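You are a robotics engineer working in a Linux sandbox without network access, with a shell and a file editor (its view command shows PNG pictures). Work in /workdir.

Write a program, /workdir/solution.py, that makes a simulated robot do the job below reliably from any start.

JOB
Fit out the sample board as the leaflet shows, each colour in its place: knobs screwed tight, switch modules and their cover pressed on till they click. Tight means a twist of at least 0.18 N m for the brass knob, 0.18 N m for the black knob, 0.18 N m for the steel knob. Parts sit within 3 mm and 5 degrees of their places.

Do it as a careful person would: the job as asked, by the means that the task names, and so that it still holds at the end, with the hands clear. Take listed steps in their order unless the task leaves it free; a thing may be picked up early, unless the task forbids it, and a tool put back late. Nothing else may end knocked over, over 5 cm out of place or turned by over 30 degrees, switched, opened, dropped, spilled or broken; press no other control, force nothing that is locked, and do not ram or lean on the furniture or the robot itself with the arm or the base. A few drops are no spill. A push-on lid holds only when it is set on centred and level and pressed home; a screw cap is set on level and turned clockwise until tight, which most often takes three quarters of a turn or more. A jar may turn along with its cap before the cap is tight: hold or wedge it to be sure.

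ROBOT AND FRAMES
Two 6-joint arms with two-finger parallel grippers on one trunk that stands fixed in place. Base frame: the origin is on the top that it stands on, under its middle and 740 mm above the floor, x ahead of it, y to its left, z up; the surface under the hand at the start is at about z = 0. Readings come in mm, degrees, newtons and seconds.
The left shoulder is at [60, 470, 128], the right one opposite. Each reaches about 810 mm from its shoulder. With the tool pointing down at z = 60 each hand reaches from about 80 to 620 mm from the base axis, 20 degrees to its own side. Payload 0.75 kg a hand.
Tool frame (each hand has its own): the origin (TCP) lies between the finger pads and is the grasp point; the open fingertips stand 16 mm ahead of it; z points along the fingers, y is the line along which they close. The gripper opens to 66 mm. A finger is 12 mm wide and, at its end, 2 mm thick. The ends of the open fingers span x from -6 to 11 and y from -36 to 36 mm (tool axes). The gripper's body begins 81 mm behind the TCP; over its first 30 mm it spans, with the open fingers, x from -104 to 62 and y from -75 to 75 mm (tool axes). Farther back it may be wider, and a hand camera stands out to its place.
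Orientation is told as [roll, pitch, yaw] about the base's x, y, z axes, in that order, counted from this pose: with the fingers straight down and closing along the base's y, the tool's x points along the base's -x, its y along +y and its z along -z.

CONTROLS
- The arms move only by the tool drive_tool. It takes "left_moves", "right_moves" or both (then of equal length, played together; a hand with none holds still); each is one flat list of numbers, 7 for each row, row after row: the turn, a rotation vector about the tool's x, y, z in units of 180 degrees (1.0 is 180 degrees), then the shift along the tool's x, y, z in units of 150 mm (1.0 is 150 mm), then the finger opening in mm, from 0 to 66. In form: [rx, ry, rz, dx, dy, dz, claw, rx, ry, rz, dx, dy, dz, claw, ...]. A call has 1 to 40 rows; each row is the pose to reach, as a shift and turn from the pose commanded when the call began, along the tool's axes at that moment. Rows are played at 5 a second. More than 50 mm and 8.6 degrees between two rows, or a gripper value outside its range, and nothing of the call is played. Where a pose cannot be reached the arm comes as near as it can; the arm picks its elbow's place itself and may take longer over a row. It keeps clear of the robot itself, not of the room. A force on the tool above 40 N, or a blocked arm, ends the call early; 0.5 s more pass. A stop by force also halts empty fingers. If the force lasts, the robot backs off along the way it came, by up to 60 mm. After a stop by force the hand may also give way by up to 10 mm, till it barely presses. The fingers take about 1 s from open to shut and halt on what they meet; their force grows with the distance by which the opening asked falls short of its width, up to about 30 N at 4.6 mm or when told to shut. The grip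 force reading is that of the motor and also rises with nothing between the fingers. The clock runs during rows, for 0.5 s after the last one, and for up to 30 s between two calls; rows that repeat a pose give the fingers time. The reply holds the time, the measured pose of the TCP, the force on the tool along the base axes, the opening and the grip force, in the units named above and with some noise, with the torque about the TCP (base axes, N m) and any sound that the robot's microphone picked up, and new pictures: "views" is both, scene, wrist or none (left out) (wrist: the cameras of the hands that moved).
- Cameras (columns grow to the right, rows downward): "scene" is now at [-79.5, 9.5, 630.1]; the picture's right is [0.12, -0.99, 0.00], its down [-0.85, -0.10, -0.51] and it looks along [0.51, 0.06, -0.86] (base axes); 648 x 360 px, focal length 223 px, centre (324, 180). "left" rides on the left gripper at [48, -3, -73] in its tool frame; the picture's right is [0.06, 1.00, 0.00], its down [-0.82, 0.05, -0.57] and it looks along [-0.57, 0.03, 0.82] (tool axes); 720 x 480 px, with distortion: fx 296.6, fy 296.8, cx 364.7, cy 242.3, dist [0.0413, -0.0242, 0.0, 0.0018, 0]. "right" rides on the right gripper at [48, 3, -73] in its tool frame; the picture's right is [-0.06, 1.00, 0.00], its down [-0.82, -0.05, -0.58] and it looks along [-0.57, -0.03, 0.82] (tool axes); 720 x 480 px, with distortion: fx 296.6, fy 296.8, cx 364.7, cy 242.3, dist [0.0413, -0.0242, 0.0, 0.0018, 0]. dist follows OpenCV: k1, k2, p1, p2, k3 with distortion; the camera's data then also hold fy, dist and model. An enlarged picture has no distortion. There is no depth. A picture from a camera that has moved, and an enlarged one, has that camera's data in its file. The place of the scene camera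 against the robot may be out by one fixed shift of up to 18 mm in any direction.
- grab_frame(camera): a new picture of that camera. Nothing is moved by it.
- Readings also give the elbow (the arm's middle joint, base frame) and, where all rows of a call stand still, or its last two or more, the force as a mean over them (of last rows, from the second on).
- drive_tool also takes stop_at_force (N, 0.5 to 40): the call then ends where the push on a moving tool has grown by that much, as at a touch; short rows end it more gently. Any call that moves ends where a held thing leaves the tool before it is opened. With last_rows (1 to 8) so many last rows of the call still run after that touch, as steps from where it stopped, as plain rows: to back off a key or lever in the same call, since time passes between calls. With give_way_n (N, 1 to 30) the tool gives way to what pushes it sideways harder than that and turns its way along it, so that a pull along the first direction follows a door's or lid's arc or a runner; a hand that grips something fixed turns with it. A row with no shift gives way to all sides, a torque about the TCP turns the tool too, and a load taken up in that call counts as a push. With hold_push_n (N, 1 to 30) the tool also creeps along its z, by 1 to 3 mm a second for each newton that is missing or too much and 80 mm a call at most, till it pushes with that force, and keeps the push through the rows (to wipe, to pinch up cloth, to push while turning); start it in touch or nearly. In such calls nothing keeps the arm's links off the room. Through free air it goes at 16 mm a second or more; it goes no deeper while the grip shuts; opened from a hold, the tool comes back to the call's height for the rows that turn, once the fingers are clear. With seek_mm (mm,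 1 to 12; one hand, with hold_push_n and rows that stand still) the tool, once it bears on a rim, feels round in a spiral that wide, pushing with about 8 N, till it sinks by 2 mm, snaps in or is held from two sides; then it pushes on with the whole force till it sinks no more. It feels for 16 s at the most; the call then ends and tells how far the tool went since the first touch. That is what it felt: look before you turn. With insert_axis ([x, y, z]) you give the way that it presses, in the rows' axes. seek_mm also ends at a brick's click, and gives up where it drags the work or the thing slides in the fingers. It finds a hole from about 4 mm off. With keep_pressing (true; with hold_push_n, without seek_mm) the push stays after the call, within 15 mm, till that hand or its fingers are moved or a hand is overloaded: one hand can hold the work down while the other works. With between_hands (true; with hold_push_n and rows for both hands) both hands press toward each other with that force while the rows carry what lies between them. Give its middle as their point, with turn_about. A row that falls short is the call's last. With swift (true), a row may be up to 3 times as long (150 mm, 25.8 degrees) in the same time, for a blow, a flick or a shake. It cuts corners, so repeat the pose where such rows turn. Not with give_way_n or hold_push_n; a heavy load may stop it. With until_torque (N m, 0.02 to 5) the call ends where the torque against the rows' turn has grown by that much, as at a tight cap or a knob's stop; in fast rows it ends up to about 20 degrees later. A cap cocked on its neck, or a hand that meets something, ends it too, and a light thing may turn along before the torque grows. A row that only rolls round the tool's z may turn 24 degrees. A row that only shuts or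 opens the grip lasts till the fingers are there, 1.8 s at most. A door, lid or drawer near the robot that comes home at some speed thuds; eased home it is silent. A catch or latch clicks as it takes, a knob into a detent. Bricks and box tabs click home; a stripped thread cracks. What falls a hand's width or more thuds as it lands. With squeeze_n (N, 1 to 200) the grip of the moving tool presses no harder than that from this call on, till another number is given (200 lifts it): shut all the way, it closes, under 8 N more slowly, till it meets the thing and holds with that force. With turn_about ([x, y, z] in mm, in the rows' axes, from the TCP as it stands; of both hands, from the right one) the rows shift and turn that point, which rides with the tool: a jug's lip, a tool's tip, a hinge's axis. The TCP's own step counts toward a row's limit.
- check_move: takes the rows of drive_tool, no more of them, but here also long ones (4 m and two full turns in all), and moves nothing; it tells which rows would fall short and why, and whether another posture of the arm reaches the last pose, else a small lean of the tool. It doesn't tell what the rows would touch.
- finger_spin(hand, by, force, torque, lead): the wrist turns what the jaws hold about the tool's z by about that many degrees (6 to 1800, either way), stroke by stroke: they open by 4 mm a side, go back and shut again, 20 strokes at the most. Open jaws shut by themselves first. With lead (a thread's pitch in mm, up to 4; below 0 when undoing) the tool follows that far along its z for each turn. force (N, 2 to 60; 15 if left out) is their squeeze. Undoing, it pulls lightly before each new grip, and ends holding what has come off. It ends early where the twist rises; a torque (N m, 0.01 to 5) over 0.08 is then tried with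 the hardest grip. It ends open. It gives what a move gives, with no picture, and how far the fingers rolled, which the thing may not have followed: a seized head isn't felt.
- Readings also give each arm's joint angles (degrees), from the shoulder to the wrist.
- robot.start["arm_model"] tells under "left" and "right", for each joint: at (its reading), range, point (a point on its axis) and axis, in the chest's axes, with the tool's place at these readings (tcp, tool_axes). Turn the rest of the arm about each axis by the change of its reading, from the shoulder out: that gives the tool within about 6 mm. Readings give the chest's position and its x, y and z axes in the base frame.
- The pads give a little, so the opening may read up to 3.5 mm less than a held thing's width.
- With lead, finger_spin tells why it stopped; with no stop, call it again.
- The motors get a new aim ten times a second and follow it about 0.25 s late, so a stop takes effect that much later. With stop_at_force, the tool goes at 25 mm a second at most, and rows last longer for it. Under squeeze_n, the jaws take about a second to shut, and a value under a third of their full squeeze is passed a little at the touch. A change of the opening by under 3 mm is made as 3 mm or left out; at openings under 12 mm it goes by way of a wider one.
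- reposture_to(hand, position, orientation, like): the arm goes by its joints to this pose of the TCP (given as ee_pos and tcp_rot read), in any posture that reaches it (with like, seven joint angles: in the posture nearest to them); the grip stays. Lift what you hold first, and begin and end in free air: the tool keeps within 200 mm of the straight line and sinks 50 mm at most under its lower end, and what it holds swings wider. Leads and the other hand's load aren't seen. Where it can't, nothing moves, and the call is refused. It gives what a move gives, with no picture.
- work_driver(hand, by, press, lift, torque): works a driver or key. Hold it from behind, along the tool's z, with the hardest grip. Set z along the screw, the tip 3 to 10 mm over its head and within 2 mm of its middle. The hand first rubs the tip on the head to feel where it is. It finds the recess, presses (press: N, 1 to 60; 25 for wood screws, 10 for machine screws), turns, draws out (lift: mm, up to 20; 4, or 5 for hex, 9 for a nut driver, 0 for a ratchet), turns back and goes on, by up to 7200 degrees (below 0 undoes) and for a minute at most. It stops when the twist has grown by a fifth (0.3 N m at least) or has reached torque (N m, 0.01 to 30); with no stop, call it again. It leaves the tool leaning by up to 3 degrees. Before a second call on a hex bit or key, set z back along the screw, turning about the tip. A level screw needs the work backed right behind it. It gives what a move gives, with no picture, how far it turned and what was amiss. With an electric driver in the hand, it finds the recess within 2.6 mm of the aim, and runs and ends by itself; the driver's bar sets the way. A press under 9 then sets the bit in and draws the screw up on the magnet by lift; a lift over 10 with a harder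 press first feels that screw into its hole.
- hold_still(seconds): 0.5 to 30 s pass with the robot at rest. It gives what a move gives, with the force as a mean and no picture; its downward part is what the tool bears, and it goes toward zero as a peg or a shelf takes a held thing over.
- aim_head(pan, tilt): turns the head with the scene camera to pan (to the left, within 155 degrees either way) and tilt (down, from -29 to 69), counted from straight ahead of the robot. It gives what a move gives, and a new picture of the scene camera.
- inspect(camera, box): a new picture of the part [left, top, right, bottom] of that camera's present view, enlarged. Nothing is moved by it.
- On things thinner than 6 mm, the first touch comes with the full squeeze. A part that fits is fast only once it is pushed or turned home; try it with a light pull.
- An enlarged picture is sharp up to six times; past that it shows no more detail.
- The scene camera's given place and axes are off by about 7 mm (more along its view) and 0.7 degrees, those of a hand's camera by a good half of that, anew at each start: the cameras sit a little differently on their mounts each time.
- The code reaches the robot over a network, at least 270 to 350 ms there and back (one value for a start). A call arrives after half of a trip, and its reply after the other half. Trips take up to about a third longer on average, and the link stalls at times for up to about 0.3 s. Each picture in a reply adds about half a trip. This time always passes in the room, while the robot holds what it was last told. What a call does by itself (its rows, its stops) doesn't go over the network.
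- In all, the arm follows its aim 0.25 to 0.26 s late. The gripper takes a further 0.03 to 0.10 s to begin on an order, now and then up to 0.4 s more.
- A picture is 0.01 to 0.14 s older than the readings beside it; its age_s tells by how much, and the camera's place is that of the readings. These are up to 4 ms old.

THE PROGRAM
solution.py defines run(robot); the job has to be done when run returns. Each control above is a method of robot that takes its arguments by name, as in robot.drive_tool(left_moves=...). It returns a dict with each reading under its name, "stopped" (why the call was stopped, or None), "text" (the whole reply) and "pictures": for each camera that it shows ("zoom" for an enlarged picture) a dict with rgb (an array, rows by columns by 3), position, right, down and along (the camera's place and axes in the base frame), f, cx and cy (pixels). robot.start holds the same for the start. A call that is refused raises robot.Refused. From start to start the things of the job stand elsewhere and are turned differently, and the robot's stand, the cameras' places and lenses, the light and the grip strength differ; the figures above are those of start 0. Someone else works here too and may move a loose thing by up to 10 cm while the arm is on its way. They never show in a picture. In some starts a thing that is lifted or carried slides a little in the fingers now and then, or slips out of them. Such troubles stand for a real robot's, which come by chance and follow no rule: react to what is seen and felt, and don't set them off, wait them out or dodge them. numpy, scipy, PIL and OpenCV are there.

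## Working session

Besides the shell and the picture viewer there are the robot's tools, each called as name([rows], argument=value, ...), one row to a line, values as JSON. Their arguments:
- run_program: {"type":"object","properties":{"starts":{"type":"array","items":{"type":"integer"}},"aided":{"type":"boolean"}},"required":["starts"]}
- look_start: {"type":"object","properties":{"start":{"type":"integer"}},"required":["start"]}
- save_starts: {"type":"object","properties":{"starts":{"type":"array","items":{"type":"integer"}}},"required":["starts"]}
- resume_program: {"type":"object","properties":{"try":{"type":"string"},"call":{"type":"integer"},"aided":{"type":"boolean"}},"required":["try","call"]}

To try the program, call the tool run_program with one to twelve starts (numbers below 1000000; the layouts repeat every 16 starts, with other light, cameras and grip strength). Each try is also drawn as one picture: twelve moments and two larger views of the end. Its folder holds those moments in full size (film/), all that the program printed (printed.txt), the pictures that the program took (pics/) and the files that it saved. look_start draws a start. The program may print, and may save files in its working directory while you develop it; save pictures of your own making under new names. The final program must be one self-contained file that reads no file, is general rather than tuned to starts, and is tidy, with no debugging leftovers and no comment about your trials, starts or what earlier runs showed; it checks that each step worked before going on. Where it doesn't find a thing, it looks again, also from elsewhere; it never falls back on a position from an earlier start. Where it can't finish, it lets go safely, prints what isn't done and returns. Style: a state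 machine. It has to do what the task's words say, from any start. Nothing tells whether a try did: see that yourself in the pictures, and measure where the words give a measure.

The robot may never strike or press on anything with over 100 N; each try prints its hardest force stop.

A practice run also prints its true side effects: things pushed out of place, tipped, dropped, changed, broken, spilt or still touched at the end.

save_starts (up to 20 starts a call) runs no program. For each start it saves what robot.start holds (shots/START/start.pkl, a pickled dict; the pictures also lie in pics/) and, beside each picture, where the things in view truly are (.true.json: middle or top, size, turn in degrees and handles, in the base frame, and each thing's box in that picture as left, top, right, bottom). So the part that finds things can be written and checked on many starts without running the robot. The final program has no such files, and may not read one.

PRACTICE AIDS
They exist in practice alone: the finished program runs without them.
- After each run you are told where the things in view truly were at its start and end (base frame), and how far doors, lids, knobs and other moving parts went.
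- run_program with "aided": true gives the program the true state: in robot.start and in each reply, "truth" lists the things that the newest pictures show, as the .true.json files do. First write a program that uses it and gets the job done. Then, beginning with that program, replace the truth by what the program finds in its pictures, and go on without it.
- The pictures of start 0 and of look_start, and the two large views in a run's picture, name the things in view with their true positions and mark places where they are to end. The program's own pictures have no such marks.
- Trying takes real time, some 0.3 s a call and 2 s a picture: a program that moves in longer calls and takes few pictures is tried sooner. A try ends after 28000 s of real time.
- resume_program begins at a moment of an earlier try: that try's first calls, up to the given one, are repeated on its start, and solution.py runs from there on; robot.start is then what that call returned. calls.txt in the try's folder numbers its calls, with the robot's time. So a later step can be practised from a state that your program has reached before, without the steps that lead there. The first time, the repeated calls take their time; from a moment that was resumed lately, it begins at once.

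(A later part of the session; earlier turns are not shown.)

run_program(starts=[104,105,106,107,108,109,110,111,112,113,114,115], aided=false)

```text
start 104: the program ran to its end; ended at 1932 s after 1045 calls; force stops 0; side effects: none; picture: runs/030_start104/film.png
truly, at the start (base frame, mm): marble sample middle [582.0, -359.0, 10.0], turned -117.0 degrees; granite sample middle [168.0, -304.0, 10.0], turned 58.0 degrees; limestone sample middle [338.0, -261.0, 10.0], turned 42.0 degrees; terrazzo sample middle [365.0, -478.0, 10.0], turned 177.0 degrees; blue door sample middle [240.0, 247.0, 9.0], turned 56.0 degrees; white door sample middle [365.0, 285.0, 9.0], turned -86.0 degrees; green door sample middle [359.0, 444.0, 9.0], turned 175.0 degrees; brass knob middle [313.0, 352.0, 13.0], turned 51.0 degrees; black knob middle [466.0, 298.0, 13.0], turned -69.0 degrees; steel knob middle [186.0, 354.0, 13.0], turned -21.0 degrees; switch module middle [425.0, -237.0, 14.0], turned -22.0 degrees; switch module middle [459.0, -171.0, 14.0], turned 0.0 degrees; switch cover middle [230.0, -419.0, 5.0], turned -88.0 degrees; sample board middle [310.0, -15.0, 23.0], turned -90.0 degrees; leaflet middle [600.0, 2.0, 133.0], turned -90.0 degrees
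truly, at the end (base frame, mm): marble sample middle [242.0, 110.0, 31.0], turned -89.0 degrees; granite sample middle [243.0, 26.0, 31.0], turned 90.0 degrees; limestone sample middle [243.0, -59.0, 31.0], turned 0.0 degrees; terrazzo sample middle [244.0, -144.0, 31.0], turned -179.0 degrees; blue door sample middle [348.0, 111.0, 30.0], turned -90.0 degrees; white door sample middle [349.0, 27.0, 30.0], turned -89.0 degrees; green door sample middle [349.0, -58.0, 30.0], turned -90.0 degrees; brass knob middle [328.0, 111.0, 52.0], turned 53.0 degrees; black knob middle [329.0, 26.0, 52.0], turned -92.0 degrees; steel knob middle [329.0, -59.0, 52.0], turned 89.0 degrees; switch module middle [369.0, -143.0, 32.0], turned -89.0 degrees; switch module middle [332.0, -143.0, 32.0], turned 91.0 degrees; switch cover middle [350.0, -143.0, 32.0], turned -89.0 degrees
approach: the terrazzo sample is not where it was
set_down: the left arm was stopped: stopped in row 6 (left hand): the held thing left the tool; the commanded pose is now the measured one
The sample board is fitted out.

start 105: the program ran to its end; ended at 1817 s after 973 calls; force stops 0; side effects: none; picture: runs/030_start105/film.png
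truly, at the start (base frame, mm): marble sample middle [159.0, -28.0, 10.0], turned -58.0 degrees; granite sample middle [72.0, -285.0, 10.0], turned 40.0 degrees; limestone sample middle [486.0, -342.0, 10.0], turned 95.0 degrees; terrazzo sample middle [464.0, -491.0, 10.0], turned -28.0 degrees; blue door sample middle [302.0, 275.0, 9.0], turned 14.0 degrees; white door sample middle [520.0, 270.0, 9.0], turned 111.0 degrees; green door sample middle [482.0, 424.0, 9.0], turned 144.0 degrees; brass knob middle [394.0, 397.0, 13.0], turned -37.0 degrees; black knob middle [532.0, 185.0, 13.0], turned 166.0 degrees; steel knob middle [201.0, 59.0, 13.0], turned 89.0 degrees; switch module middle [225.0, -444.0, 14.0], turned -130.0 degrees; switch module middle [576.0, -357.0, 14.0], turned -51.0 degrees; switch cover middle [181.0, -293.0, 5.0], turned 168.0 degrees; sample board middle [360.0, -15.0, 23.0], turned -90.0 degrees; leaflet middle [636.0, -61.0, 133.0], turned -91.0 degrees
truly, at the end (base frame, mm): marble sample middle [292.0, 112.0, 31.0], turned -90.0 degrees; granite sample middle [292.0, 26.0, 31.0], turned 0.0 degrees; limestone sample middle [293.0, -58.0, 31.0], turned -179.0 degrees; terrazzo sample middle [294.0, -144.0, 31.0], turned 1.0 degrees; blue door sample middle [398.0, 112.0, 30.0], turned -90.0 degrees; white door sample middle [399.0, 28.0, 30.0], turned -90.0 degrees; green door sample middle [399.0, -58.0, 30.0], turned -90.0 degrees; brass knob middle [378.0, 112.0, 52.0], turned -46.0 degrees; black knob middle [378.0, 27.0, 52.0], turned -75.0 degrees; steel knob middle [379.0, -58.0, 52.0], turned 167.0 degrees; switch module middle [381.0, -143.0, 32.0], turned -90.0 degrees; switch module middle [418.0, -143.0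, 32.0], turned 90.0 degrees; switch cover middle [400.0, -143.0, 32.0], turned 90.0 degrees
The sample board is fitted out.

start 106: the program ran to its end; ended at 2214 s after 1204 calls; force stops 0; side effects: none; picture: runs/030_start106/film.png
truly, at the start (base frame, mm): marble sample middle [491.0, -464.0, 10.0], turned 14.0 degrees; granite sample middle [352.0, -334.0, 10.0], turned -143.0 degrees; limestone sample middle [134.0, -167.0, 10.0], turned -162.0 degrees; terrazzo sample middle [137.0, -278.0, 10.0], turned -73.0 degrees; blue door sample middle [417.0, 421.0, 9.0], turned 117.0 degrees; white door sample middle [377.0, 287.0, 9.0], turned 15.0 degrees; green door sample middle [79.0, 197.0, 9.0], turned -94.0 degrees; brass knob middle [231.0, 349.0, 13.0], turned -119.0 degrees; black knob middle [274.0, 245.0, 13.0], turned 149.0 degrees; steel knob middle [267.0, 472.0, 13.0], turned 90.0 degrees; switch module middle [277.0, -318.0, 14.0], turned 73.0 degrees; switch module middle [257.0, -379.0, 14.0], turned -116.0 degrees; switch cover middle [467.0, -317.0, 5.0], turned -58.0 degrees; sample board middle [310.0, -15.0, 23.0], turned -90.0 degrees; leaflet middle [565.0, -19.0, 133.0], turned -96.0 degrees
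truly, at the end (base frame, mm): marble sample middle [242.0, 111.0, 31.0], turned 0.0 degrees; granite sample middle [243.0, 25.0, 31.0], turned -180.0 degrees; limestone sample middle [243.0, -60.0, 31.0], turned -180.0 degrees; terrazzo sample middle [244.0, -144.0, 31.0], turned -180.0 degrees; blue door sample middle [348.0, 112.0, 30.0], turned -90.0 degrees; white door sample middle [349.0, 26.0, 30.0], turned -90.0 degrees; green door sample middle [349.0, -59.0, 30.0], turned -89.0 degrees; brass knob middle [329.0, 111.0, 52.0], turned -130.0 degrees; black knob middle [329.0, 26.0, 52.0], turned 79.0 degrees; steel knob middle [330.0, -59.0, 52.0], turned 145.0 degrees; switch module middle [369.0, -144.0, 32.0], turned 90.0 degrees; switch module middle [332.0, -144.0, 32.0], turned -90.0 degrees; switch cover middle [350.0, -144.0, 32.0], turned -89.0 degrees
approach: the terrazzo sample is not where it was
take: the right arm was stopped: stopped in row 5 (right hand): the held thing left the tool; the commanded pose is now the measured one
take: the right arm was stopped: stopped in row 5 (right hand): the held thing left the tool; the commanded pose is now the measured one
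set_down: the left arm was stopped: stopped in row 5 (left hand): the held thing left the tool; the commanded pose is now the measured one
The sample board is fitted out.

start 107: the program ran to its end; ended at 2022 s after 1060 calls; force stops 0; side effects: none; picture: runs/030_start107/film.png
truly, at the start (base frame, mm): marble sample middle [357.0, -321.0, 10.0], turned -17.0 degrees; granite sample middle [82.0, -307.0, 10.0], turned 155.0 degrees; limestone sample middle [268.0, -441.0, 10.0], turned 119.0 degrees; terrazzo sample middle [183.0, -268.0, 10.0], turned -73.0 degrees; blue door sample middle [216.0, 301.0, 9.0], turned -155.0 degrees; white door sample middle [376.0, 236.0, 9.0], turned -109.0 degrees; green door sample middle [134.0, 139.0, 9.0], turned -141.0 degrees; brass knob middle [280.0, 389.0, 13.0], turned 177.0 degrees; black knob middle [237.0, 173.0, 13.0], turned 78.0 degrees; steel knob middle [510.0, 274.0, 13.0], turned -160.0 degrees; switch module middle [255.0, -338.0, 14.0], turned 174.0 degrees; switch module middle [539.0, -408.0, 14.0], turned -50.0 degrees; switch cover middle [648.0, -450.0, 5.0], turned -81.0 degrees; sample board middle [360.0, -65.0, 23.0], turned -90.0 degrees; leaflet middle [632.0, -88.0, 133.0], turned -95.0 degrees
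truly, at the end (base frame, mm): marble sample middle [292.0, 60.0, 31.0], turned 0.0 degrees; granite sample middle [293.0, -25.0, 31.0], turned 90.0 degrees; limestone sample middle [293.0, -110.0, 31.0], turned 90.0 degrees; terrazzo sample middle [293.0, -195.0, 31.0], turned -90.0 degrees; blue door sample middle [398.0, 61.0, 30.0], turned -90.0 degrees; white door sample middle [399.0, -25.0, 30.0], turned -90.0 degrees; green door sample middle [399.0, -110.0, 30.0], turned -90.0 degrees; brass knob middle [379.0, 61.0, 52.0], turned 142.0 degrees; black knob middle [379.0, -24.0, 52.0], turned 162.0 degrees; steel knob middle [379.0, -109.0, 52.0], turned -81.0 degrees; switch module middle [381.0, -194.0, 32.0], turned 90.0 degrees; switch module middle [418.0, -194.0, 32.0], turned 90.0 degrees; switch cover middle [400.0, -194.0, 32.0], turned -90.0 degrees
bring: the right arm was stopped: stopped in row 13 (right hand): the held thing left the tool; the commanded pose is now the measured one
approach: the terrazzo sample is not where it was
The sample board is fitted out.

start 108: the program ran to its end; ended at 1919 s after 1057 calls; force stops 0; side effects: none; picture: runs/030_start108/film.png
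truly, at the start (base frame, mm): marble sample middle [470.0, -456.0, 10.0], turned -66.0 degrees; granite sample middle [474.0, -369.0, 10.0], turned 89.0 degrees; limestone sample middle [285.0, -376.0, 10.0], turned -106.0 degrees; terrazzo sample middle [315.0, -230.0, 10.0], turned -98.0 degrees; blue door sample middle [394.0, 288.0, 9.0], turned 69.0 degrees; white door sample middle [433.0, 446.0, 9.0], turned 174.0 degrees; green door sample middle [133.0, 75.0, 9.0], turned -20.0 degrees; brass knob middle [163.0, 347.0, 13.0], turned -99.0 degrees; black knob middle [279.0, 387.0, 13.0], turned -15.0 degrees; steel knob middle [597.0, 361.0, 13.0], turned -58.0 degrees; switch module middle [187.0, -102.0, 14.0], turned -68.0 degrees; switch module middle [655.0, -276.0, 14.0], turned -163.0 degrees; switch cover middle [433.0, -239.0, 5.0], turned -170.0 degrees; sample board middle [360.0, 35.0, 23.0], turned -90.0 degrees; leaflet middle [633.0, 1.0, 133.0], turned -85.0 degrees
truly, at the end (base frame, mm): marble sample middle [292.0, 162.0, 31.0], turned -90.0 degrees; granite sample middle [292.0, 76.0, 31.0], turned 90.0 degrees; limestone sample middle [293.0, -8.0, 31.0], turned -90.0 degrees; terrazzo sample middle [293.0, -94.0, 31.0], turned -90.0 degrees; blue door sample middle [398.0, 162.0, 30.0], turned -90.0 degrees; white door sample middle [398.0, 77.0, 30.0], turned -89.0 degrees; green door sample middle [399.0, -8.0, 30.0], turned -90.0 degrees; brass knob middle [378.0, 162.0, 52.0], turned -66.0 degrees; black knob middle [378.0, 77.0, 52.0], turned -27.0 degrees; steel knob middle [379.0, -8.0, 52.0], turned -69.0 degrees; switch module middle [381.0, -93.0, 32.0], turned -90.0 degrees; switch module middle [418.0, -93.0,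 32.0], turned -90.0 degrees; switch cover middle [399.0, -93.0, 32.0], turned -89.0 degrees
approach: the blue door is not where it was
The sample board is fitted out.

start 109: the program ran to its end; ended at 1931 s after 1034 calls; force stops 0; side effects: none; picture: runs/030_start109/film.png
truly, at the start (base frame, mm): marble sample middle [421.0, -342.0, 10.0], turned 91.0 degrees; granite sample middle [155.0, -23.0, 10.0], turned 96.0 degrees; limestone sample middle [445.0, -423.0, 10.0], turned -70.0 degrees; terrazzo sample middle [134.0, -123.0, 10.0], turned -168.0 degrees; blue door sample middle [217.0, 382.0, 9.0], turned -75.0 degrees; white door sample middle [421.0, 315.0, 9.0], turned -21.0 degrees; green door sample middle [303.0, 278.0, 9.0], turned -103.0 degrees; brass knob middle [353.0, 434.0, 13.0], turned -121.0 degrees; black knob middle [540.0, 273.0, 13.0], turned -109.0 degrees; steel knob middle [649.0, 275.0, 13.0], turned 5.0 degrees; switch module middle [200.0, -103.0, 14.0], turned -20.0 degrees; switch module middle [210.0, -220.0, 14.0], turned 69.0 degrees; switch cover middle [402.0, -228.0, 5.0], turned -52.0 degrees; sample board middle [360.0, 35.0, 23.0], turned -90.0 degrees; leaflet middle [622.0, -28.0, 133.0], turned -84.0 degrees
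truly, at the end (base frame, mm): marble sample middle [292.0, 161.0, 31.0], turned 90.0 degrees; granite sample middle [293.0, 75.0, 31.0], turned 90.0 degrees; limestone sample middle [293.0, -10.0, 31.0], turned -90.0 degrees; terrazzo sample middle [293.0, -95.0, 31.0], turned -180.0 degrees; blue door sample middle [398.0, 161.0, 30.0], turned -90.0 degrees; white door sample middle [398.0, 76.0, 30.0], turned -90.0 degrees; green door sample middle [399.0, -9.0, 30.0], turned -89.0 degrees; brass knob middle [379.0, 161.0, 52.0], turned -130.0 degrees; black knob middle [379.0, 76.0, 52.0], turned 138.0 degrees; steel knob middle [379.0, -9.0, 52.0], turned 99.0 degrees; switch module middle [418.0, -94.0, 32.0], turned -90.0 degrees; switch module middle [381.0, -94.0, 32.0], turned 90.0 degrees; switch cover middle [399.0, -94.0, 32.0], turned -90.0 degrees
approach: the granite sample is not where it was
The sample board is fitted out.

start 110: the program ran to its end; ended at 2072 s after 1097 calls; force stops 0; side effects: none; picture: runs/030_start110/film.png
truly, at the start (base frame, mm): marble sample middle [392.0, -375.0, 10.0], turned 44.0 degrees; granite sample middle [141.0, -100.0, 10.0], turned -48.0 degrees; limestone sample middle [203.0, -319.0, 10.0], turned 122.0 degrees; terrazzo sample middle [503.0, -523.0, 10.0], turned -62.0 degrees; blue door sample middle [159.0, 250.0, 9.0], turned 35.0 degrees; white door sample middle [456.0, 191.0, 9.0], turned -32.0 degrees; green door sample middle [128.0, 11.0, 9.0], turned -146.0 degrees; brass knob middle [323.0, 243.0, 13.0], turned 95.0 degrees; black knob middle [408.0, 301.0, 13.0], turned -130.0 degrees; steel knob middle [257.0, 303.0, 13.0], turned -177.0 degrees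; switch module middle [297.0, -538.0, 14.0], turned 128.0 degrees; switch module middle [425.0, -456.0, 14.0], turned -78.0 degrees; switch cover middle [536.0, -315.0, 5.0], turned 176.0 degrees; sample board middle [360.0, -65.0, 23.0], turned -90.0 degrees
truly, at the end (base frame, mm): marble sample middle [287.0, 61.0, 31.0], turned 1.0 degrees; granite sample middle [289.0, -24.0, 31.0], turned 1.0 degrees; limestone sample middle [291.0, -108.0, 31.0], turned 92.0 degrees; terrazzo sample middle [293.0, -194.0, 31.0], turned -89.0 degrees; blue door sample middle [392.0, 64.0, 30.0], turned -89.0 degrees; white door sample middle [395.0, -21.0, 30.0], turned -89.0 degrees; green door sample middle [396.0, -107.0, 30.0], turned -89.0 degrees; brass knob middle [372.0, 63.0, 52.0], turned 86.0 degrees; black knob middle [374.0, -22.0, 52.0], turned -78.0 degrees; steel knob middle [377.0, -107.0, 52.0], turned -65.0 degrees; switch module middle [380.0, -192.0, 32.0], turned 91.0 degrees; switch module middle [417.0, -191.0, 32.0], turned -89.0 degrees; switch cover middle [399.0, -191.0, 32.0], turned -89.0 degrees
approach: the brass knob is not where it was
take: the right arm was stopped: stopped in row 5 (right hand): the held thing left the tool; the commanded pose is now the measured one
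The sample board is fitted out.

start 111: the program ran to its end; ended at 1859 s after 994 calls; force stops 0; side effects: none; picture: runs/030_start111/film.png
truly, at the start (base frame, mm): marble sample middle [273.0, -434.0, 10.0], turned 46.0 degrees; granite sample middle [143.0, -307.0, 10.0], turned 71.0 degrees; limestone sample middle [267.0, -230.0, 10.0], turned 137.0 degrees; terrazzo sample middle [274.0, -321.0, 10.0], turned -171.0 degrees; blue door sample middle [266.0, 405.0, 9.0], turned -38.0 degrees; white door sample middle [510.0, 314.0, 9.0], turned 107.0 degrees; green door sample middle [196.0, 289.0, 9.0], turned -88.0 degrees; brass knob middle [108.0, 248.0, 13.0], turned 43.0 degrees; black knob middle [424.0, 34.0, 13.0], turned 5.0 degrees; steel knob middle [302.0, 251.0, 13.0], turned 179.0 degrees; switch module middle [-6.0, -310.0, 14.0], turned -127.0 degrees; switch module middle [416.0, -59.0, 14.0], turned 72.0 degrees; switch cover middle [417.0, -364.0, 5.0], turned -129.0 degrees; sample board middle [260.0, 35.0, 23.0], turned -90.0 degrees; leaflet middle [554.0, 35.0, 133.0], turned -90.0 degrees
truly, at the end (base frame, mm): marble sample middle [191.0, 161.0, 31.0], turned 91.0 degrees; granite sample middle [192.0, 76.0, 31.0], turned 91.0 degrees; limestone sample middle [193.0, -8.0, 31.0], turned -179.0 degrees; terrazzo sample middle [193.0, -93.0, 31.0], turned -179.0 degrees; blue door sample middle [296.0, 163.0, 30.0], turned -89.0 degrees; white door sample middle [297.0, 78.0, 30.0], turned -89.0 degrees; green door sample middle [298.0, -7.0, 30.0], turned -89.0 degrees; brass knob middle [277.0, 162.0, 52.0], turned 33.0 degrees; black knob middle [278.0, 77.0, 52.0], turned 176.0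 degrees; steel knob middle [279.0, -8.0, 52.0], turned 171.0 degrees; switch module middle [281.0, -93.0, 32.0], turned 91.0 degrees; switch module middle [318.0, -92.0, 32.0], turned -89.0 degrees; switch cover middle [300.0, -92.0, 32.0], turned -89.0 degrees
The sample board is fitted out.

start 112: the program ran to its end; ended at 1932 s after 1042 calls; force stops 1, the hardest at 40 N; side effects: none; picture: runs/030_start112/film.png
truly, at the start (base frame, mm): marble sample middle [529.0, -302.0, 10.0], turned 63.0 degrees; granite sample middle [140.0, 42.0, 10.0], turned -173.0 degrees; limestone sample middle [177.0, -358.0, 10.0], turned -46.0 degrees; terrazzo sample middle [540.0, -432.0, 10.0], turned -75.0 degrees; blue door sample middle [130.0, 283.0, 9.0], turned 103.0 degrees; white door sample middle [446.0, 315.0, 9.0], turned -105.0 degrees; green door sample middle [264.0, 321.0, 9.0], turned -69.0 degrees; brass knob middle [253.0, 399.0, 13.0], turned -167.0 degrees; black knob middle [396.0, 456.0, 13.0], turned 111.0 degrees; steel knob middle [366.0, 398.0, 13.0], turned 176.0 degrees; switch module middle [289.0, -298.0, 14.0], turned 3.0 degrees; switch module middle [523.0, -131.0, 14.0], turned 163.0 degrees; switch cover middle [403.0, -233.0, 5.0], turned 92.0 degrees; sample board middle [360.0, 35.0, 23.0], turned -90.0 degrees; leaflet middle [654.0, 35.0, 133.0], turned -90.0 degrees
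truly, at the end (base frame, mm): marble sample middle [291.0, 160.0, 31.0], turned 90.0 degrees; granite sample middle [293.0, 75.0, 31.0], turned -180.0 degrees; limestone sample middle [293.0, -10.0, 31.0], turned -90.0 degrees; terrazzo sample middle [293.0, -95.0, 31.0], turned -90.0 degrees; blue door sample middle [398.0, 161.0, 30.0], turned -90.0 degrees; white door sample middle [398.0, 76.0, 30.0], turned -90.0 degrees; green door sample middle [399.0, -10.0, 30.0], turned -90.0 degrees; brass knob middle [378.0, 161.0, 52.0], turned -175.0 degrees; black knob middle [378.0, 76.0, 52.0], turned 94.0 degrees; steel knob middle [379.0, -9.0, 52.0], turned -111.0 degrees; switch module middle [418.0, -94.0, 32.0], turned 90.0 degrees; switch module middle [381.0, -94.0, 32.0], turned -89.0 degrees; switch cover middle [399.0, -94.0, 32.0], turned 91.0 degrees
insert: the left arm was stopped: stopped in row 7 (left hand): the force on the tool passed its limit at 40 N (the readings are from after the stop); the commanded pose is now the measured one
screw: the fingers do not get down beside the knob
The sample board is fitted out.

start 113: the program ran to its end; ended at 1926 s after 1025 calls; force stops 0; side effects: none; picture: runs/030_start113/film.png
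truly, at the start (base frame, mm): marble sample middle [397.0, -199.0, 10.0], turned -50.0 degrees; granite sample middle [148.0, -32.0, 10.0], turned 162.0 degrees; limestone sample middle [209.0, -205.0, 10.0], turned -153.0 degrees; terrazzo sample middle [425.0, -354.0, 10.0], turned -59.0 degrees; blue door sample middle [345.0, 407.0, 9.0], turned 38.0 degrees; white door sample middle [103.0, 68.0, 9.0], turned 3.0 degrees; green door sample middle [307.0, 291.0, 9.0], turned -109.0 degrees; brass knob middle [562.0, 418.0, 13.0], turned -32.0 degrees; black knob middle [412.0, 247.0, 13.0], turned 76.0 degrees; steel knob middle [166.0, 295.0, 13.0], turned -97.0 degrees; switch module middle [473.0, -219.0, 14.0], turned 143.0 degrees; switch module middle [321.0, -235.0, 14.0], turned -145.0 degrees; switch cover middle [261.0, -350.0, 5.0], turned 169.0 degrees; sample board middle [360.0, 35.0, 23.0], turned -90.0 degrees; leaflet middle [604.0, 56.0, 133.0], turned -92.0 degrees
truly, at the end (base frame, mm): marble sample middle [292.0, 161.0, 31.0], turned -90.0 degrees; granite sample middle [293.0, 76.0, 31.0], turned 180.0 degrees; limestone sample middle [293.0, -10.0, 31.0], turned -180.0 degrees; terrazzo sample middle [293.0, -95.0, 31.0], turned -90.0 degrees; blue door sample middle [399.0, 161.0, 30.0], turned -90.0 degrees; white door sample middle [399.0, 76.0, 30.0], turned -90.0 degrees; green door sample middle [399.0, -10.0, 30.0], turned -90.0 degrees; brass knob middle [379.0, 161.0, 52.0], turned -38.0 degrees; black knob middle [379.0, 76.0, 52.0], turned 121.0 degrees; steel knob middle [379.0, -9.0, 52.0], turned 14.0 degrees; switch module middle [381.0, -94.0, 32.0], turned -89.0 degrees; switch module middle [418.0, -94.0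, 32.0], turned -90.0 degrees; switch cover middle [400.0, -94.0, 32.0], turned 90.0 degrees
approach: the brass knob is not where it was
The sample board is fitted out.

start 114: the program ran to its end; ended at 1880 s after 1002 calls; force stops 0; side effects: none; picture: runs/030_start114/film.png
truly, at the start (base frame, mm): marble sample middle [352.0, -369.0, 10.0], turned 107.0 degrees; granite sample middle [42.0, -97.0, 10.0], turned 146.0 degrees; limestone sample middle [53.0, -186.0, 10.0], turned 32.0 degrees; terrazzo sample middle [259.0, -484.0, 10.0], turned 23.0 degrees; blue door sample middle [83.0, 296.0, 9.0], turned 5.0 degrees; white door sample middle [325.0, 196.0, 9.0], turned -96.0 degrees; green door sample middle [212.0, 392.0, 9.0], turned -82.0 degrees; brass knob middle [425.0, 242.0, 13.0], turned 164.0 degrees; black knob middle [105.0, 196.0, 13.0], turned -110.0 degrees; steel knob middle [420.0, 99.0, 13.0], turned 176.0 degrees; switch module middle [412.0, -172.0, 14.0], turned -105.0 degrees; switch module middle [516.0, -477.0, 14.0], turned -130.0 degrees; switch cover middle [460.0, -360.0, 5.0], turned 87.0 degrees; sample board middle [260.0, -65.0, 23.0], turned -90.0 degrees; leaflet middle [554.0, -65.0, 133.0], turned -90.0 degrees
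truly, at the end (base frame, mm): marble sample middle [191.0, 60.0, 31.0], turned 90.0 degrees; granite sample middle [193.0, -25.0, 31.0], turned -180.0 degrees; limestone sample middle [193.0, -110.0, 31.0], turned 0.0 degrees; terrazzo sample middle [193.0, -195.0, 31.0], turned 0.0 degrees; blue door sample middle [298.0, 62.0, 30.0], turned -89.0 degrees; white door sample middle [298.0, -23.0, 30.0], turned -89.0 degrees; green door sample middle [298.0, -109.0, 30.0], turned -90.0 degrees; brass knob middle [277.0, 61.0, 52.0], turned 138.0 degrees; black knob middle [278.0, -24.0, 52.0], turned -145.0 degrees; steel knob middle [279.0, -109.0, 52.0], turned -148.0 degrees; switch module middle [281.0, -194.0, 32.0], turned 90.0 degrees; switch module middle [318.0, -193.0, 32.0], turned -90.0 degrees; switch cover middle [300.0, -194.0, 32.0], turned 91.0 degrees
The sample board is fitted out.

start 115: the program ran to its end; ended at 1604 s after 872 calls; force stops 6, the hardest at 64 N; side effects: none; picture: runs/030_start115/film.png
truly, at the start (base frame, mm): marble sample middle [460.0, -344.0, 10.0], turned 71.0 degrees; granite sample middle [235.0, -469.0, 10.0], turned -176.0 degrees; limestone sample middle [122.0, -330.0, 10.0], turned -174.0 degrees; terrazzo sample middle [322.0, -429.0, 10.0], turned 47.0 degrees; blue door sample middle [50.0, 146.0, 9.0], turned 24.0 degrees; white door sample middle [437.0, 244.0, 9.0], turned -90.0 degrees; green door sample middle [374.0, 375.0, 9.0], turned -48.0 degrees; brass knob middle [215.0, 274.0, 13.0], turned -17.0 degrees; black knob middle [159.0, 215.0, 13.0], turned -48.0 degrees; steel knob middle [414.0, 141.0, 13.0], turned -86.0 degrees; switch module middle [296.0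, -357.0, 14.0], turned 72.0 degrees; switch module middle [39.0, -228.0, 14.0], turned -30.0 degrees; switch cover middle [416.0, -148.0, 5.0], turned -179.0 degrees; sample board middle [260.0, -65.0, 23.0], turned -90.0 degrees; leaflet middle [554.0, -65.0, 133.0], turned -90.0 degrees
truly, at the end (base frame, mm): marble sample middle [194.0, 60.0, 31.0], turned -180.0 degrees; granite sample middle [194.0, -25.0, 31.0], turned -180.0 degrees; limestone sample middle [194.0, -110.0, 31.0], turned 90.0 degrees; terrazzo sample middle [194.0, -195.0, 31.0], turned 90.0 degrees; blue door sample middle [74.0, 64.0, 9.0], turned 22.0 degrees; white door sample middle [437.0, 244.0, 9.0], turned -90.0 degrees; green door sample middle [374.0, 375.0, 9.0], turned -48.0 degrees; brass knob middle [215.0, 274.0, 13.0], turned -17.0 degrees; black knob middle [159.0, 215.0, 13.0], turned -48.0 degrees; steel knob middle [414.0, 141.0, 13.0], turned -86.0 degrees; switch module middle [296.0, -357.0, 14.0], turned 72.0 degrees; switch module middle [39.0, -228.0, 14.0], turned -30.0 degrees; switch cover middle [416.0, -148.0, 5.0], turned -179.0 degrees
bring: the right arm was stopped: stopped in row 8 (right hand): the held thing left the tool; the commanded pose is now the measured one
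approach: the blue door is not where it was
examine: the left arm was stopped: stopped in row 5 (left hand): the force on the tool passed its limit at 51 N (the readings are from after the stop); the commanded pose is now the measured one
examine: the left arm was stopped: stopped in row 19 (left hand): the arm was blocked (hand on something outside); the commanded pose is now the measured one
examine: the left arm was stopped: stopped in row 10 (left hand): the arm was blocked (hand on something outside); the commanded pose is now the measured one
examine: the left arm was stopped: stopped in row 14 (left hand): the force on the tool passed its limit at 64 N (the readings are from after the stop); the commanded pose is now the measured one
examine: the left arm was stopped: stopped in row 6 (left hand): the force on the tool passed its limit at 49 N (the readings are from after the stop); the commanded pose is now the measured one
examine: the left arm was stopped: stopped in row 5 (left hand): the force on the tool passed its limit at 54 N (the readings are from after the stop); the commanded pose is now the measured one
examine: the left arm was stopped: stopped in row 36 (left hand): the force on the tool passed its limit at 42 N (the readings are from after the stop); the commanded pose is now the measured one
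examine: the left arm was stopped: stopped in row 10 (left hand): the arm was blocked (hand on something outside); the commanded pose is now the measured one
examine: the left arm was stopped: stopped in row 15 (left hand): the force on the tool passed its limit at 59 N (the readings are from after the stop); the commanded pose is now the measured one
Not done: blue door, white door, green door, brass knob, black knob, steel knob, far switch module, near switch module, switch cover
```

```bash
cd /workdir && ls runs/030_start115 runs/030_start115/film && ls runs/030_start115/pics | wc -l && cat runs/030_start115/printed.txt | cut -c1-200 && sed -n 1,5p runs/030_start115/calls.txt | cut -c1-300; grep -n -i "stopp\|block" runs/030_start115/calls.txt | cut -c1-260 | head -30
```

```text
runs/030_start115:
calls.txt
film
film.png
pics
printed.txt
solution.py

runs/030_start115/film:
00_0s.png
01_52s.png
02_120s.png
03_192s.png
04_282s.png
05_499s.png
06_617s.png
07_832s.png
08_979s.png
09_1114s.png
10_1473s.png
11_1604s.png
620
bring: the right arm was stopped: stopped in row 8 (right hand): the held thing left the tool; the commanded pose is now the measured one
approach: the blue door is not where it was
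examine: the left arm was stopped: stopped in row 5 (left hand): the force on the tool passed its limit at 51 N (the readings are from after the stop); the commanded pose is now the measured one
examine: the left arm was stopped: stopped in row 19 (left hand): the arm was blocked (hand on something outside); the commanded pose is now the measured one
examine: the left arm was stopped: stopped in row 10 (left hand): the arm was blocked (hand on something outside); the commanded pose is now the measured one
examine: the left arm was stopped: stopped in row 14 (left hand): the force on the tool passed its limit at 64 N (the readings are from after the stop); the commanded pose is now the measured one
examine: the left arm was stopped: stopped in row 6 (left hand): the force on the tool passed its limit at 49 N (the readings are from after the stop); the commanded pose is now the measured one
examine: the left arm was stopped: stopped in row 5 (left hand): the force on the tool passed its limit at 54 N (the readings are from after the stop); the commanded pose is now the measured one
examine: the left arm was stopped: stopped in row 36 (left hand): the force on the tool passed its limit at 42 N (the readings are from after the stop); the commanded pose is now the measured one
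examine: the left arm was stopped: stopped in row 10 (left hand): the arm was blocked (hand on something outside); the commanded pose is now the measured one
examine: the left arm was stopped: stopped in row 15 (left hand): the force on the tool passed its limit at 59 N (the readings are from after the stop); the commanded pose is now the measured one
Not done: blue door, white door, green door, brass knob, black knob, steel knob, far switch module, near switch module, switch cover
1 2.3 s reposture_to
2 4.2 s reposture_to
3 5.7 s aim_head
4 8.6 s drive_tool
5 9.0 s grab_frame
```

View /workdir/runs/030_start115/film.png

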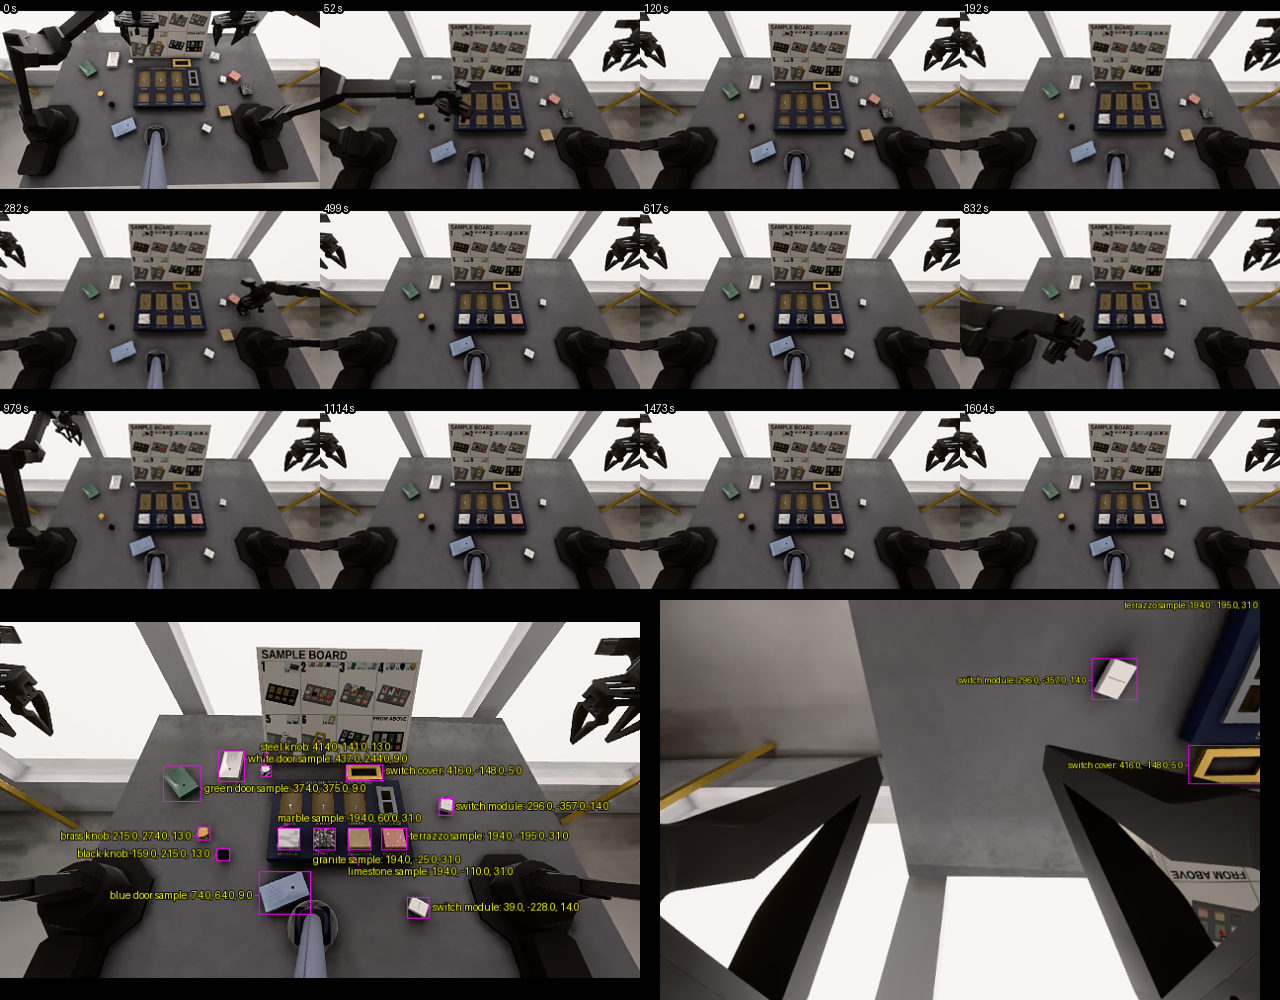

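```bash
cd /workdir && cat src/z_debug.py; cat dev/build.sh; ls dev; sed -n 1,40p dev/ed.py; cat dev/story.py | head -40
```

```text
import pickle, traceback, time, base64
np.set_printoptions(precision=2, suppress=True, linewidth=250)
_D = dict(n=0, t=0.0, lines=open('trace.txt', 'w'), fits=[], calls=[], pic=None, job=None, pics=0, snaps={})
STOP_AT = None
RESUME = None
def _fmt(a):
    if isinstance(a, (float, np.floating)): return f'{a:.2f}'
    if isinstance(a, tuple): return '(' + ' '.join(_fmt(x) for x in a) + ')'
    if isinstance(a, np.ndarray) and a.ndim == 1: return '[' + ' '.join(f'{x:.2f}' for x in a) + ']'
    return str(a)
def dbg(*a):
    _D['lines'].write(f"{_D['n']:4d} {_D['t']:5.0f} " + ' '.join(_fmt(x) for x in a) + '\n'); _D['lines'].flush()
def dbg_stop(part): return STOP_AT is not None and STOP_AT in part.name
def dbg_fit(tag, view, edges, pose, blocks=()):
    _D['fits'].append(dict(tag=tag, n=_D['n'], pic=view.meta, cam=view.pose, open=np.packbits(view.open > .5), edges=edges.__dict__, pose=pose,
                           blocks=[(b.pose, b.half) for b in blocks], part=_D['job'].part and _D['job'].part.name))
_view = View.__init__
def _view_init(self, picture, pose):
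    _view(self, picture, pose); self.meta = {a: b for a, b in picture.items() if a != 'rgb'}
View.__init__ = _view_init
_call = Link.call
def _logged(self, name, **k):
    try: r = _call(self, name, **k)
    except Setback as e: dbg('   >> REFUSED', e); raise
    _D['n'] += 1; _D['t'] = self.last['time_s']
    for c, p in r.get('pictures', {}).items(): p['index'] = _D['pics']; p['n'] = _D['n']; _D['pics'] += 1
    _D['calls'].append(dict({a: b for a, b in r.items() if a != 'pictures'}, call=name, args=k, n=_D['n'], pics=[{a: b for a, b in p.items() if a != 'rgb'} for p in r.get('pictures', {}).values()]))
    t = r.get('text', '')
    extra = [l for l in t.split('\n') if l and not l.startswith(('left_', 'right_', 'chest', 'head', 'time_s', 'truth', 'left joints allow', 'right joints allow'))]
    if name not in ('grab_frame', 'inspect', 'check_move', 'aim_head') and (r.get('stopped') or extra): dbg('   >>', name, r.get('stopped'), ' | '.join(extra)[:400])
    return r
Link.call = _logged
_SH = dict(STONE=STONE, DOOR=DOOR, KNOB=KNOB, MODULE=MODULE, COVER=COVER)
def _pack(v, job):
    if isinstance(v, Arm): return ('@arm', job.arms.index(v))
    if isinstance(v, Part): return ('@part', job.parts.index(v))
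    if isinstance(v, Shape): return ('@shape', [k for k in _SH if _SH[k] is v][0])
    if isinstance(v, Link): return ('@link',)
    if isinstance(v, (TableMap, View)): return None
    if isinstance(v, tuple): return tuple(_pack(x, job) for x in v)
    if isinstance(v, list): return [_pack(x, job) for x in v]
    if type(v).__name__ in ('Grasp', 'Block'): return ('@obj', type(v).__name__, {k: _pack(x, job) for k, x in v.__dict__.items()})
    if callable(v): return ('@state', v.__name__)
    return v
def _unpack(v, job):
    if isinstance(v, list): return [_unpack(x, job) for x in v]
    if isinstance(v, tuple) and v and isinstance(v[0], str) and v[0].startswith('@'):
        if v[0] == '@obj':
            o = object.__new__(globals()[v[1]]); o.__dict__.update({k: _unpack(x, job) for k, x in v[2].items()}); return o
        return {'@arm': lambda: job.arms[v[1]], '@part': lambda: job.parts[v[1]], '@shape': lambda: _SH[v[1]], '@link': lambda: job.link, '@state': lambda: getattr(job, v[1])}[v[0]]()
    return v
def dbg_state(job, state):
    d = lambda o, skip=(): {k: _pack(v, job) for k, v in o.__dict__.items() if k not in skip}
    _D['snaps'][_D['n'], state.__name__] = pickle.dumps(dict(state=state.__name__, n=_D['n'], clicks=job.link.clicks, job=d(job, ('arms', 'parts')), arms=[d(a) for a in job.arms],
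        parts=[d(p, ('place', 'finish', 'name', 'edges', 'wire')) for p in job.parts], last={k: v for k, v in job.link.last.items() if k not in ('pictures', 'truth')}))
    dbg('STATE', state.__name__, job.part and job.part.name)
def run(robot):
    first = None
    if RESUME:
        S = pickle.loads(base64.b64decode(RESUME))
        class _R:
            start = dict(S['last'], pictures={s: dict(right=[1, 0, 0], down=[0, 1, 0], along=[0, 0, 1], position=[0, 0, 0]) for s in ('left', 'right')})
            def __getattr__(self, k): return getattr(robot, k)
        job = _D['job'] = Job(_R()); _D['n'] = S['n']
        for o, d in zip([job] + job.arms + job.parts, [S['job']] + S['arms'] + S['parts']): o.__dict__.update({k: _unpack(v, job) for k, v in d.items()})
        job.link.clicks = S.get('clicks', 0)
        first = getattr(job, S['state'])
        job.prepare = first
    else:
        job = _D['job'] = Job(robot)
    try: globals().get('EXPERIMENT', Job.run)(job)
    except Exception: dbg(traceback.format_exc()); print(traceback.format_exc()[-900:])
    finally:
        pickle.dump(dict(fits=_D['fits'], calls=_D['calls'], snaps=_D['snaps'], pics=_D['pics'], truth=robot.start.get('truth'), arms=[(a.mount, a.errors, a.trim) for a in job.arms], board=job.board), open('log.pkl', 'wb'))
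#!/bin/bash
# usage: build.sh [extra python lines]  -> development build with tracing
cd /workdir/src; cat [a-y]_*.py z_debug.py > ../solution.py; for l in "$@"; do echo "$l" >> ../solution.py; done; python3 -m py_compile ../solution.py && wc -l ../solution.py
b1.py
b2.py
build.sh
drop.py
e1.py
e2.py
e3.py
e4.py
e5.py
e6.py
ed.py
edge.py
f1.py
f2.py
f3.py
final.py
h1.py
h2.py
k1.py
kin0.py
lint.py
load.py
m1.py
m10.py
m11.py
m2.py
m3.py
m4.py
m5.py
m6.py
m7.py
m8.py
m9.py
mont.py
p1.py
p2.py
plot.py
pulls.py
r1.py
resume.sh
s1.py
s2.py
s3.py
s4.py
show.py
showf.py
slips.py
st.sh
story.py
sum.py
t1.py
t10.py
t2.py
t3.py
t4.py
t5.py
t6.py
t7.py
t8.py
t9.py
v1.py
v2.py
v3.py
vis0.py
vis1.py
x1.py
x2.py
x3.py
x_base.py
xlib.py
xlib2.py
def sub(f,a,b,n=1):
    s=open('/workdir/src/'+f).read(); assert s.count(a)>=1,(f,a); open('/workdir/src/'+f,'w').write(s.replace(a,b,n))
def between(f,a,b,new):
    s=open('/workdir/src/'+f).read(); i=s.index(a); j=len(s) if b is None else s.index(b,i); open('/workdir/src/'+f,'w').write(s[:i]+new+s[j:])
"""story.py RUN 'part name' [max lines] : what happened to a part, with the truth"""
import sys,re,pickle
run,name=sys.argv[1:3]; most=int(sys.argv[3]) if len(sys.argv)>3 else 14
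L=pickle.load(open(f'/workdir/runs/{run}/log.pkl','rb')); C=L['calls']
key=name.replace('far ','').replace('near ','')
def truth(n):
    for c in reversed(C[:n]):
        t=[t for t in c.get('truth') or [] if key in t['name']]
        if t: return ' '.join(f"<{[round(v) for v in x['centre']]} y{x['yaw']+90:.0f} t{x.get('tilt')}>" for x in t).replace(',','')
on=False; k=0; print('==',run,name)
for l in open(f'/workdir/runs/{run}/trace.txt'):
    m=re.match(r'\s*(\d+)\s+\d+ STATE (\w+) (.*)',l)
    if m: on=m.group(3)==name
    if 'CHOOSE '+name in l or (on and re.search('SETBACK|examined|leads|CHOOSE '+name+'|DROP|DRAG|pressed|dragged|  see |GIVEN',l) and 'let go' not in l):
        if '--all' not in sys.argv and 'DROP' not in l and k==0 and '022' in run: continue
        k+=1
        if k<=most:
            s=re.sub(r'(\d\.\d)\d',r'\1',l.rstrip()[11:]) if 'see' not in l and 'exam' not in l else l.rstrip()[11:]
            print(l[:4],s.replace(name,'').replace('  ',' ')[:130],truth(int(l.split()[0])) if 'exam' in l or 'SETB' in l else '')
```

```bash
cd /workdir && bash dev/build.sh && cat dev/resume.sh
```

```text
2543 ../solution.py
#!/bin/bash
# usage: resume.sh RUN CALL [state] [extra file] ; builds a solution that resumes at that snapshot
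cd /workdir
R=$(python3 - "$1" "$2" "$3" <<'P'
import pickle,sys,base64
L=pickle.load(open(f'/workdir/runs/{sys.argv[1]}/log.pkl','rb'))
k=[k for k in L['snaps'] if k[0]==int(sys.argv[2]) and (not sys.argv[3] or k[1]==sys.argv[3])][-1]
print(k,file=sys.stderr); print(base64.b64encode(L['snaps'][k]).decode())
P
)
dev/build.sh "RESUME='$R'"
[ -n "$4" ] && cat "$4" >> solution.py
python3 -m py_compile solution.py
```

run_program(starts=[115,112], aided=true)

```text
start 115: the program ran to its end; ended at 1972 s after 1010 calls; force stops 0; side effects: none; picture: runs/031_start115/film.png
truly, at the start (base frame, mm): marble sample middle [460.0, -344.0, 10.0], turned 71.0 degrees; granite sample middle [235.0, -469.0, 10.0], turned -176.0 degrees; limestone sample middle [122.0, -330.0, 10.0], turned -174.0 degrees; terrazzo sample middle [322.0, -429.0, 10.0], turned 47.0 degrees; blue door sample middle [50.0, 146.0, 9.0], turned 24.0 degrees; white door sample middle [437.0, 244.0, 9.0], turned -90.0 degrees; green door sample middle [374.0, 375.0, 9.0], turned -48.0 degrees; brass knob middle [215.0, 274.0, 13.0], turned -17.0 degrees; black knob middle [159.0, 215.0, 13.0], turned -48.0 degrees; steel knob middle [414.0, 141.0, 13.0], turned -86.0 degrees; switch module middle [296.0, -357.0, 14.0], turned 72.0 degrees; switch module middle [39.0, -228.0, 14.0], turned -30.0 degrees; switch cover middle [416.0, -148.0, 5.0], turned -179.0 degrees; sample board middle [260.0, -65.0, 23.0], turned -90.0 degrees; leaflet middle [554.0, -65.0, 133.0], turned -90.0 degrees
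truly, at the end (base frame, mm): marble sample middle [190.0, 61.0, 31.0], turned -179.0 degrees; granite sample middle [191.0, -24.0, 31.0], turned -179.0 degrees; limestone sample middle [192.0, -109.0, 31.0], turned 91.0 degrees; terrazzo sample middle [193.0, -194.0, 31.0], turned 91.0 degrees; blue door sample middle [295.0, 63.0, 30.0], turned -89.0 degrees; white door sample middle [297.0, -22.0, 30.0], turned -89.0 degrees; green door sample middle [298.0, -107.0, 30.0], turned -89.0 degrees; brass knob middle [276.0, 63.0, 52.0], turned -22.0 degrees; black knob middle [277.0, -22.0, 52.0], turned -91.0 degrees; steel knob middle [278.0, -107.0, 52.0], turned -53.0 degrees; switch module middle [318.0, -192.0, 32.0], turned 91.0 degrees; switch module middle [281.0, -192.0, 32.0], turned -89.0 degrees; switch cover middle [300.0, -192.0, 32.0], turned 91.0 degrees
bring: the left arm was stopped: stopped in row 11 (left hand): the held thing left the tool; the commanded pose is now the measured one
The sample board is fitted out.

start 112: the program ran to its end; ended at 1892 s after 1020 calls; force stops 0; side effects: none; picture: runs/031_start112/film.png
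truly, at the start (base frame, mm): marble sample middle [529.0, -302.0, 10.0], turned 63.0 degrees; granite sample middle [140.0, 42.0, 10.0], turned -173.0 degrees; limestone sample middle [177.0, -358.0, 10.0], turned -46.0 degrees; terrazzo sample middle [540.0, -432.0, 10.0], turned -75.0 degrees; blue door sample middle [130.0, 283.0, 9.0], turned 103.0 degrees; white door sample middle [446.0, 315.0, 9.0], turned -105.0 degrees; green door sample middle [264.0, 321.0, 9.0], turned -69.0 degrees; brass knob middle [253.0, 399.0, 13.0], turned -167.0 degrees; black knob middle [396.0, 456.0, 13.0], turned 111.0 degrees; steel knob middle [366.0, 398.0, 13.0], turned 176.0 degrees; switch module middle [289.0, -298.0, 14.0], turned 3.0 degrees; switch module middle [523.0, -131.0, 14.0], turned 163.0 degrees; switch cover middle [403.0, -233.0, 5.0], turned 92.0 degrees; sample board middle [360.0, 35.0, 23.0], turned -90.0 degrees; leaflet middle [654.0, 35.0, 133.0], turned -90.0 degrees
truly, at the end (base frame, mm): marble sample middle [290.0, 161.0, 31.0], turned 91.0 degrees; granite sample middle [292.0, 77.0, 31.0], turned -179.0 degrees; limestone sample middle [292.0, -9.0, 31.0], turned -89.0 degrees; terrazzo sample middle [293.0, -94.0, 31.0], turned -89.0 degrees; blue door sample middle [396.0, 163.0, 30.0], turned -89.0 degrees; white door sample middle [397.0, 79.0, 30.0], turned -89.0 degrees; green door sample middle [398.0, -7.0, 30.0], turned -89.0 degrees; brass knob middle [376.0, 163.0, 52.0], turned -177.0 degrees; black knob middle [377.0, 78.0, 52.0], turned 91.0 degrees; steel knob middle [378.0, -7.0, 52.0], turned 167.0 degrees; switch module middle [418.0, -92.0, 32.0], turned 91.0 degrees; switch module middle [381.0, -92.0, 32.0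], turned -89.0 degrees; switch cover middle [400.0, -92.0, 32.0], turned 91.0 degrees
The sample board is fitted out.
```

```bash
cd /workdir && awk '$1>=255 && $1<=372' runs/030_start115/calls.txt | awk '{printf "%s:%s:%s ", $1,$2,substr($4,1,5)} END{print ""}'; ls runs/030_start115/pics | grep -v json | awk 'NR>95 && NR<175' | tr '\n' ' '; cat runs/030_start115/pics/$(ls runs/030_start115/pics | grep json | sed -n 120p)
```

```text
255:439.4:grab_ 256:441.6:drive 257:443.0:drive 258:443.4:grab_ 259:445.5:drive 260:447.8:drive 261:450.1:drive 262:451.7:drive 263:452.9:drive 264:455.1:drive 265:456.9:drive 266:458.9:drive 267:460.2:drive 268:460.6:grab_ 269:465.1:drive 270:465.5:grab_ 271:466.1:inspe 272:466.6:inspe 273:467.1:inspe 274:467.7:inspe 275:468.3:inspe 276:468.9:inspe 277:472.7:check 278:481.5:drive 279:482.8:drive 280:483.2:grab_ 281:484.8:drive 282:486.5:drive 283:488.2:drive 284:490.3:drive 285:499.1:drive 286:499.5:grab_ 287:500.1:inspe 288:500.6:inspe 289:501.2:inspe 290:501.8:inspe 291:502.4:inspe 292:503.0:inspe 293:507.7:inspe 294:508.3:inspe 295:508.9:inspe 296:509.4:inspe 297:510.0:inspe 298:510.7:check 299:516.8:drive 300:518.1:drive 301:518.5:grab_ 302:519.1:check 303:522.4:drive 304:523.7:drive 305:524.1:grab_ 306:524.7:check 307:529.3:drive 308:530.6:drive 309:531.0:grab_ 310:540.9:drive 311:541.3:check 312:545.3:drive 313:546.5:drive 314:546.9:grab_ 315:547.5:check 316:550.8:drive 317:552.1:drive 318:552.5:grab_ 319:553.1:check 320:556.4:drive 321:557.7:drive 322:558.1:grab_ 323:566.0:drive 324:566.4:check 325:572.5:drive 326:573.8:drive 327:574.2:grab_ 328:574.7:check 329:579.3:drive 330:580.6:drive 331:580.9:grab_ 332:581.5:check 333:585.9:drive 334:587.2:drive 335:587.6:grab_ 336:592.2:check 337:600.7:drive 338:602.0:drive 339:602.4:grab_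 340:603.0:check 341:604.9:drive 342:606.0:drive 343:607.7:drive 344:609.4:drive 345:611.7:drive 346:612.8:repos 347:616.8:drive 348:617.2:grab_ 349:617.8:inspe 350:618.3:inspe 351:619.0:inspe 352:619.5:inspe 353:620.1:inspe 354:620.7:inspe 355:625.2:inspe 356:625.8:inspe 357:626.4:inspe 358:626.9:inspe 359:627.5:inspe 360:628.2:check 361:633.3:drive 362:634.6:drive 363:635.0:grab_ 364:635.6:check 365:640.4:drive 366:641.7:drive 367:642.1:grab_ 368:642.7:check 369:646.0:drive 370:647.3:drive 371:647.7:grab_ 372:656.9:drive 
295_right.png 306_right.png 308_scene.png 309_zoom.png 310_zoom.png 311_zoom.png 312_zoom.png 313_zoom.png 314_zoom.png 318_left.png 325_scene.png 326_zoom.png 327_zoom.png 328_zoom.png 329_zoom.png 330_zoom.png 331_zoom.png 332_zoom.png 333_zoom.png 334_zoom.png 335_zoom.png 336_zoom.png 340_left.png 344_left.png 349_left.png 354_right.png 358_right.png 363_right.png 368_left.png 372_left.png 377_left.png 381_left.png 390_scene.png 391_zoom.png 392_zoom.png 393_zoom.png 394_zoom.png 395_zoom.png 396_zoom.png 397_zoom.png 398_zoom.png 399_zoom.png 400_zoom.png 401_zoom.png 405_left.png 409_left.png 413_left.png 419_right.png 423_right.png 427_right.png 432_left.png 437_left.png 441_left.png 445_left.png 449_left.png 453_left.png 463_scene.png 464_zoom.png 465_zoom.png 466_zoom.png 467_zoom.png 468_zoom.png 469_zoom.png 470_zoom.png 471_zoom.png 472_zoom.png 473_zoom.png 474_zoom.png 478_left.png 482_left.png 486_left.png 492_right.png 496_right.png 500_right.png 505_left.png 509_left.png 514_left.png 518_left.png 522_left.png {"position": [13.0, 133.6, 157.9], "right": [0.4567, 0.8887, -0.0413], "down": [0.7224, -0.3432, 0.6003], "along": [0.5193, -0.304, -0.7987], "f": 296.6, "cx": 364.7, "cy": 242.3, "fy": 296.8, "dist": [0.0413, -0.0242, 0.0, 0.0018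, 0], "model": "radial", "age_s": 0.037}
```

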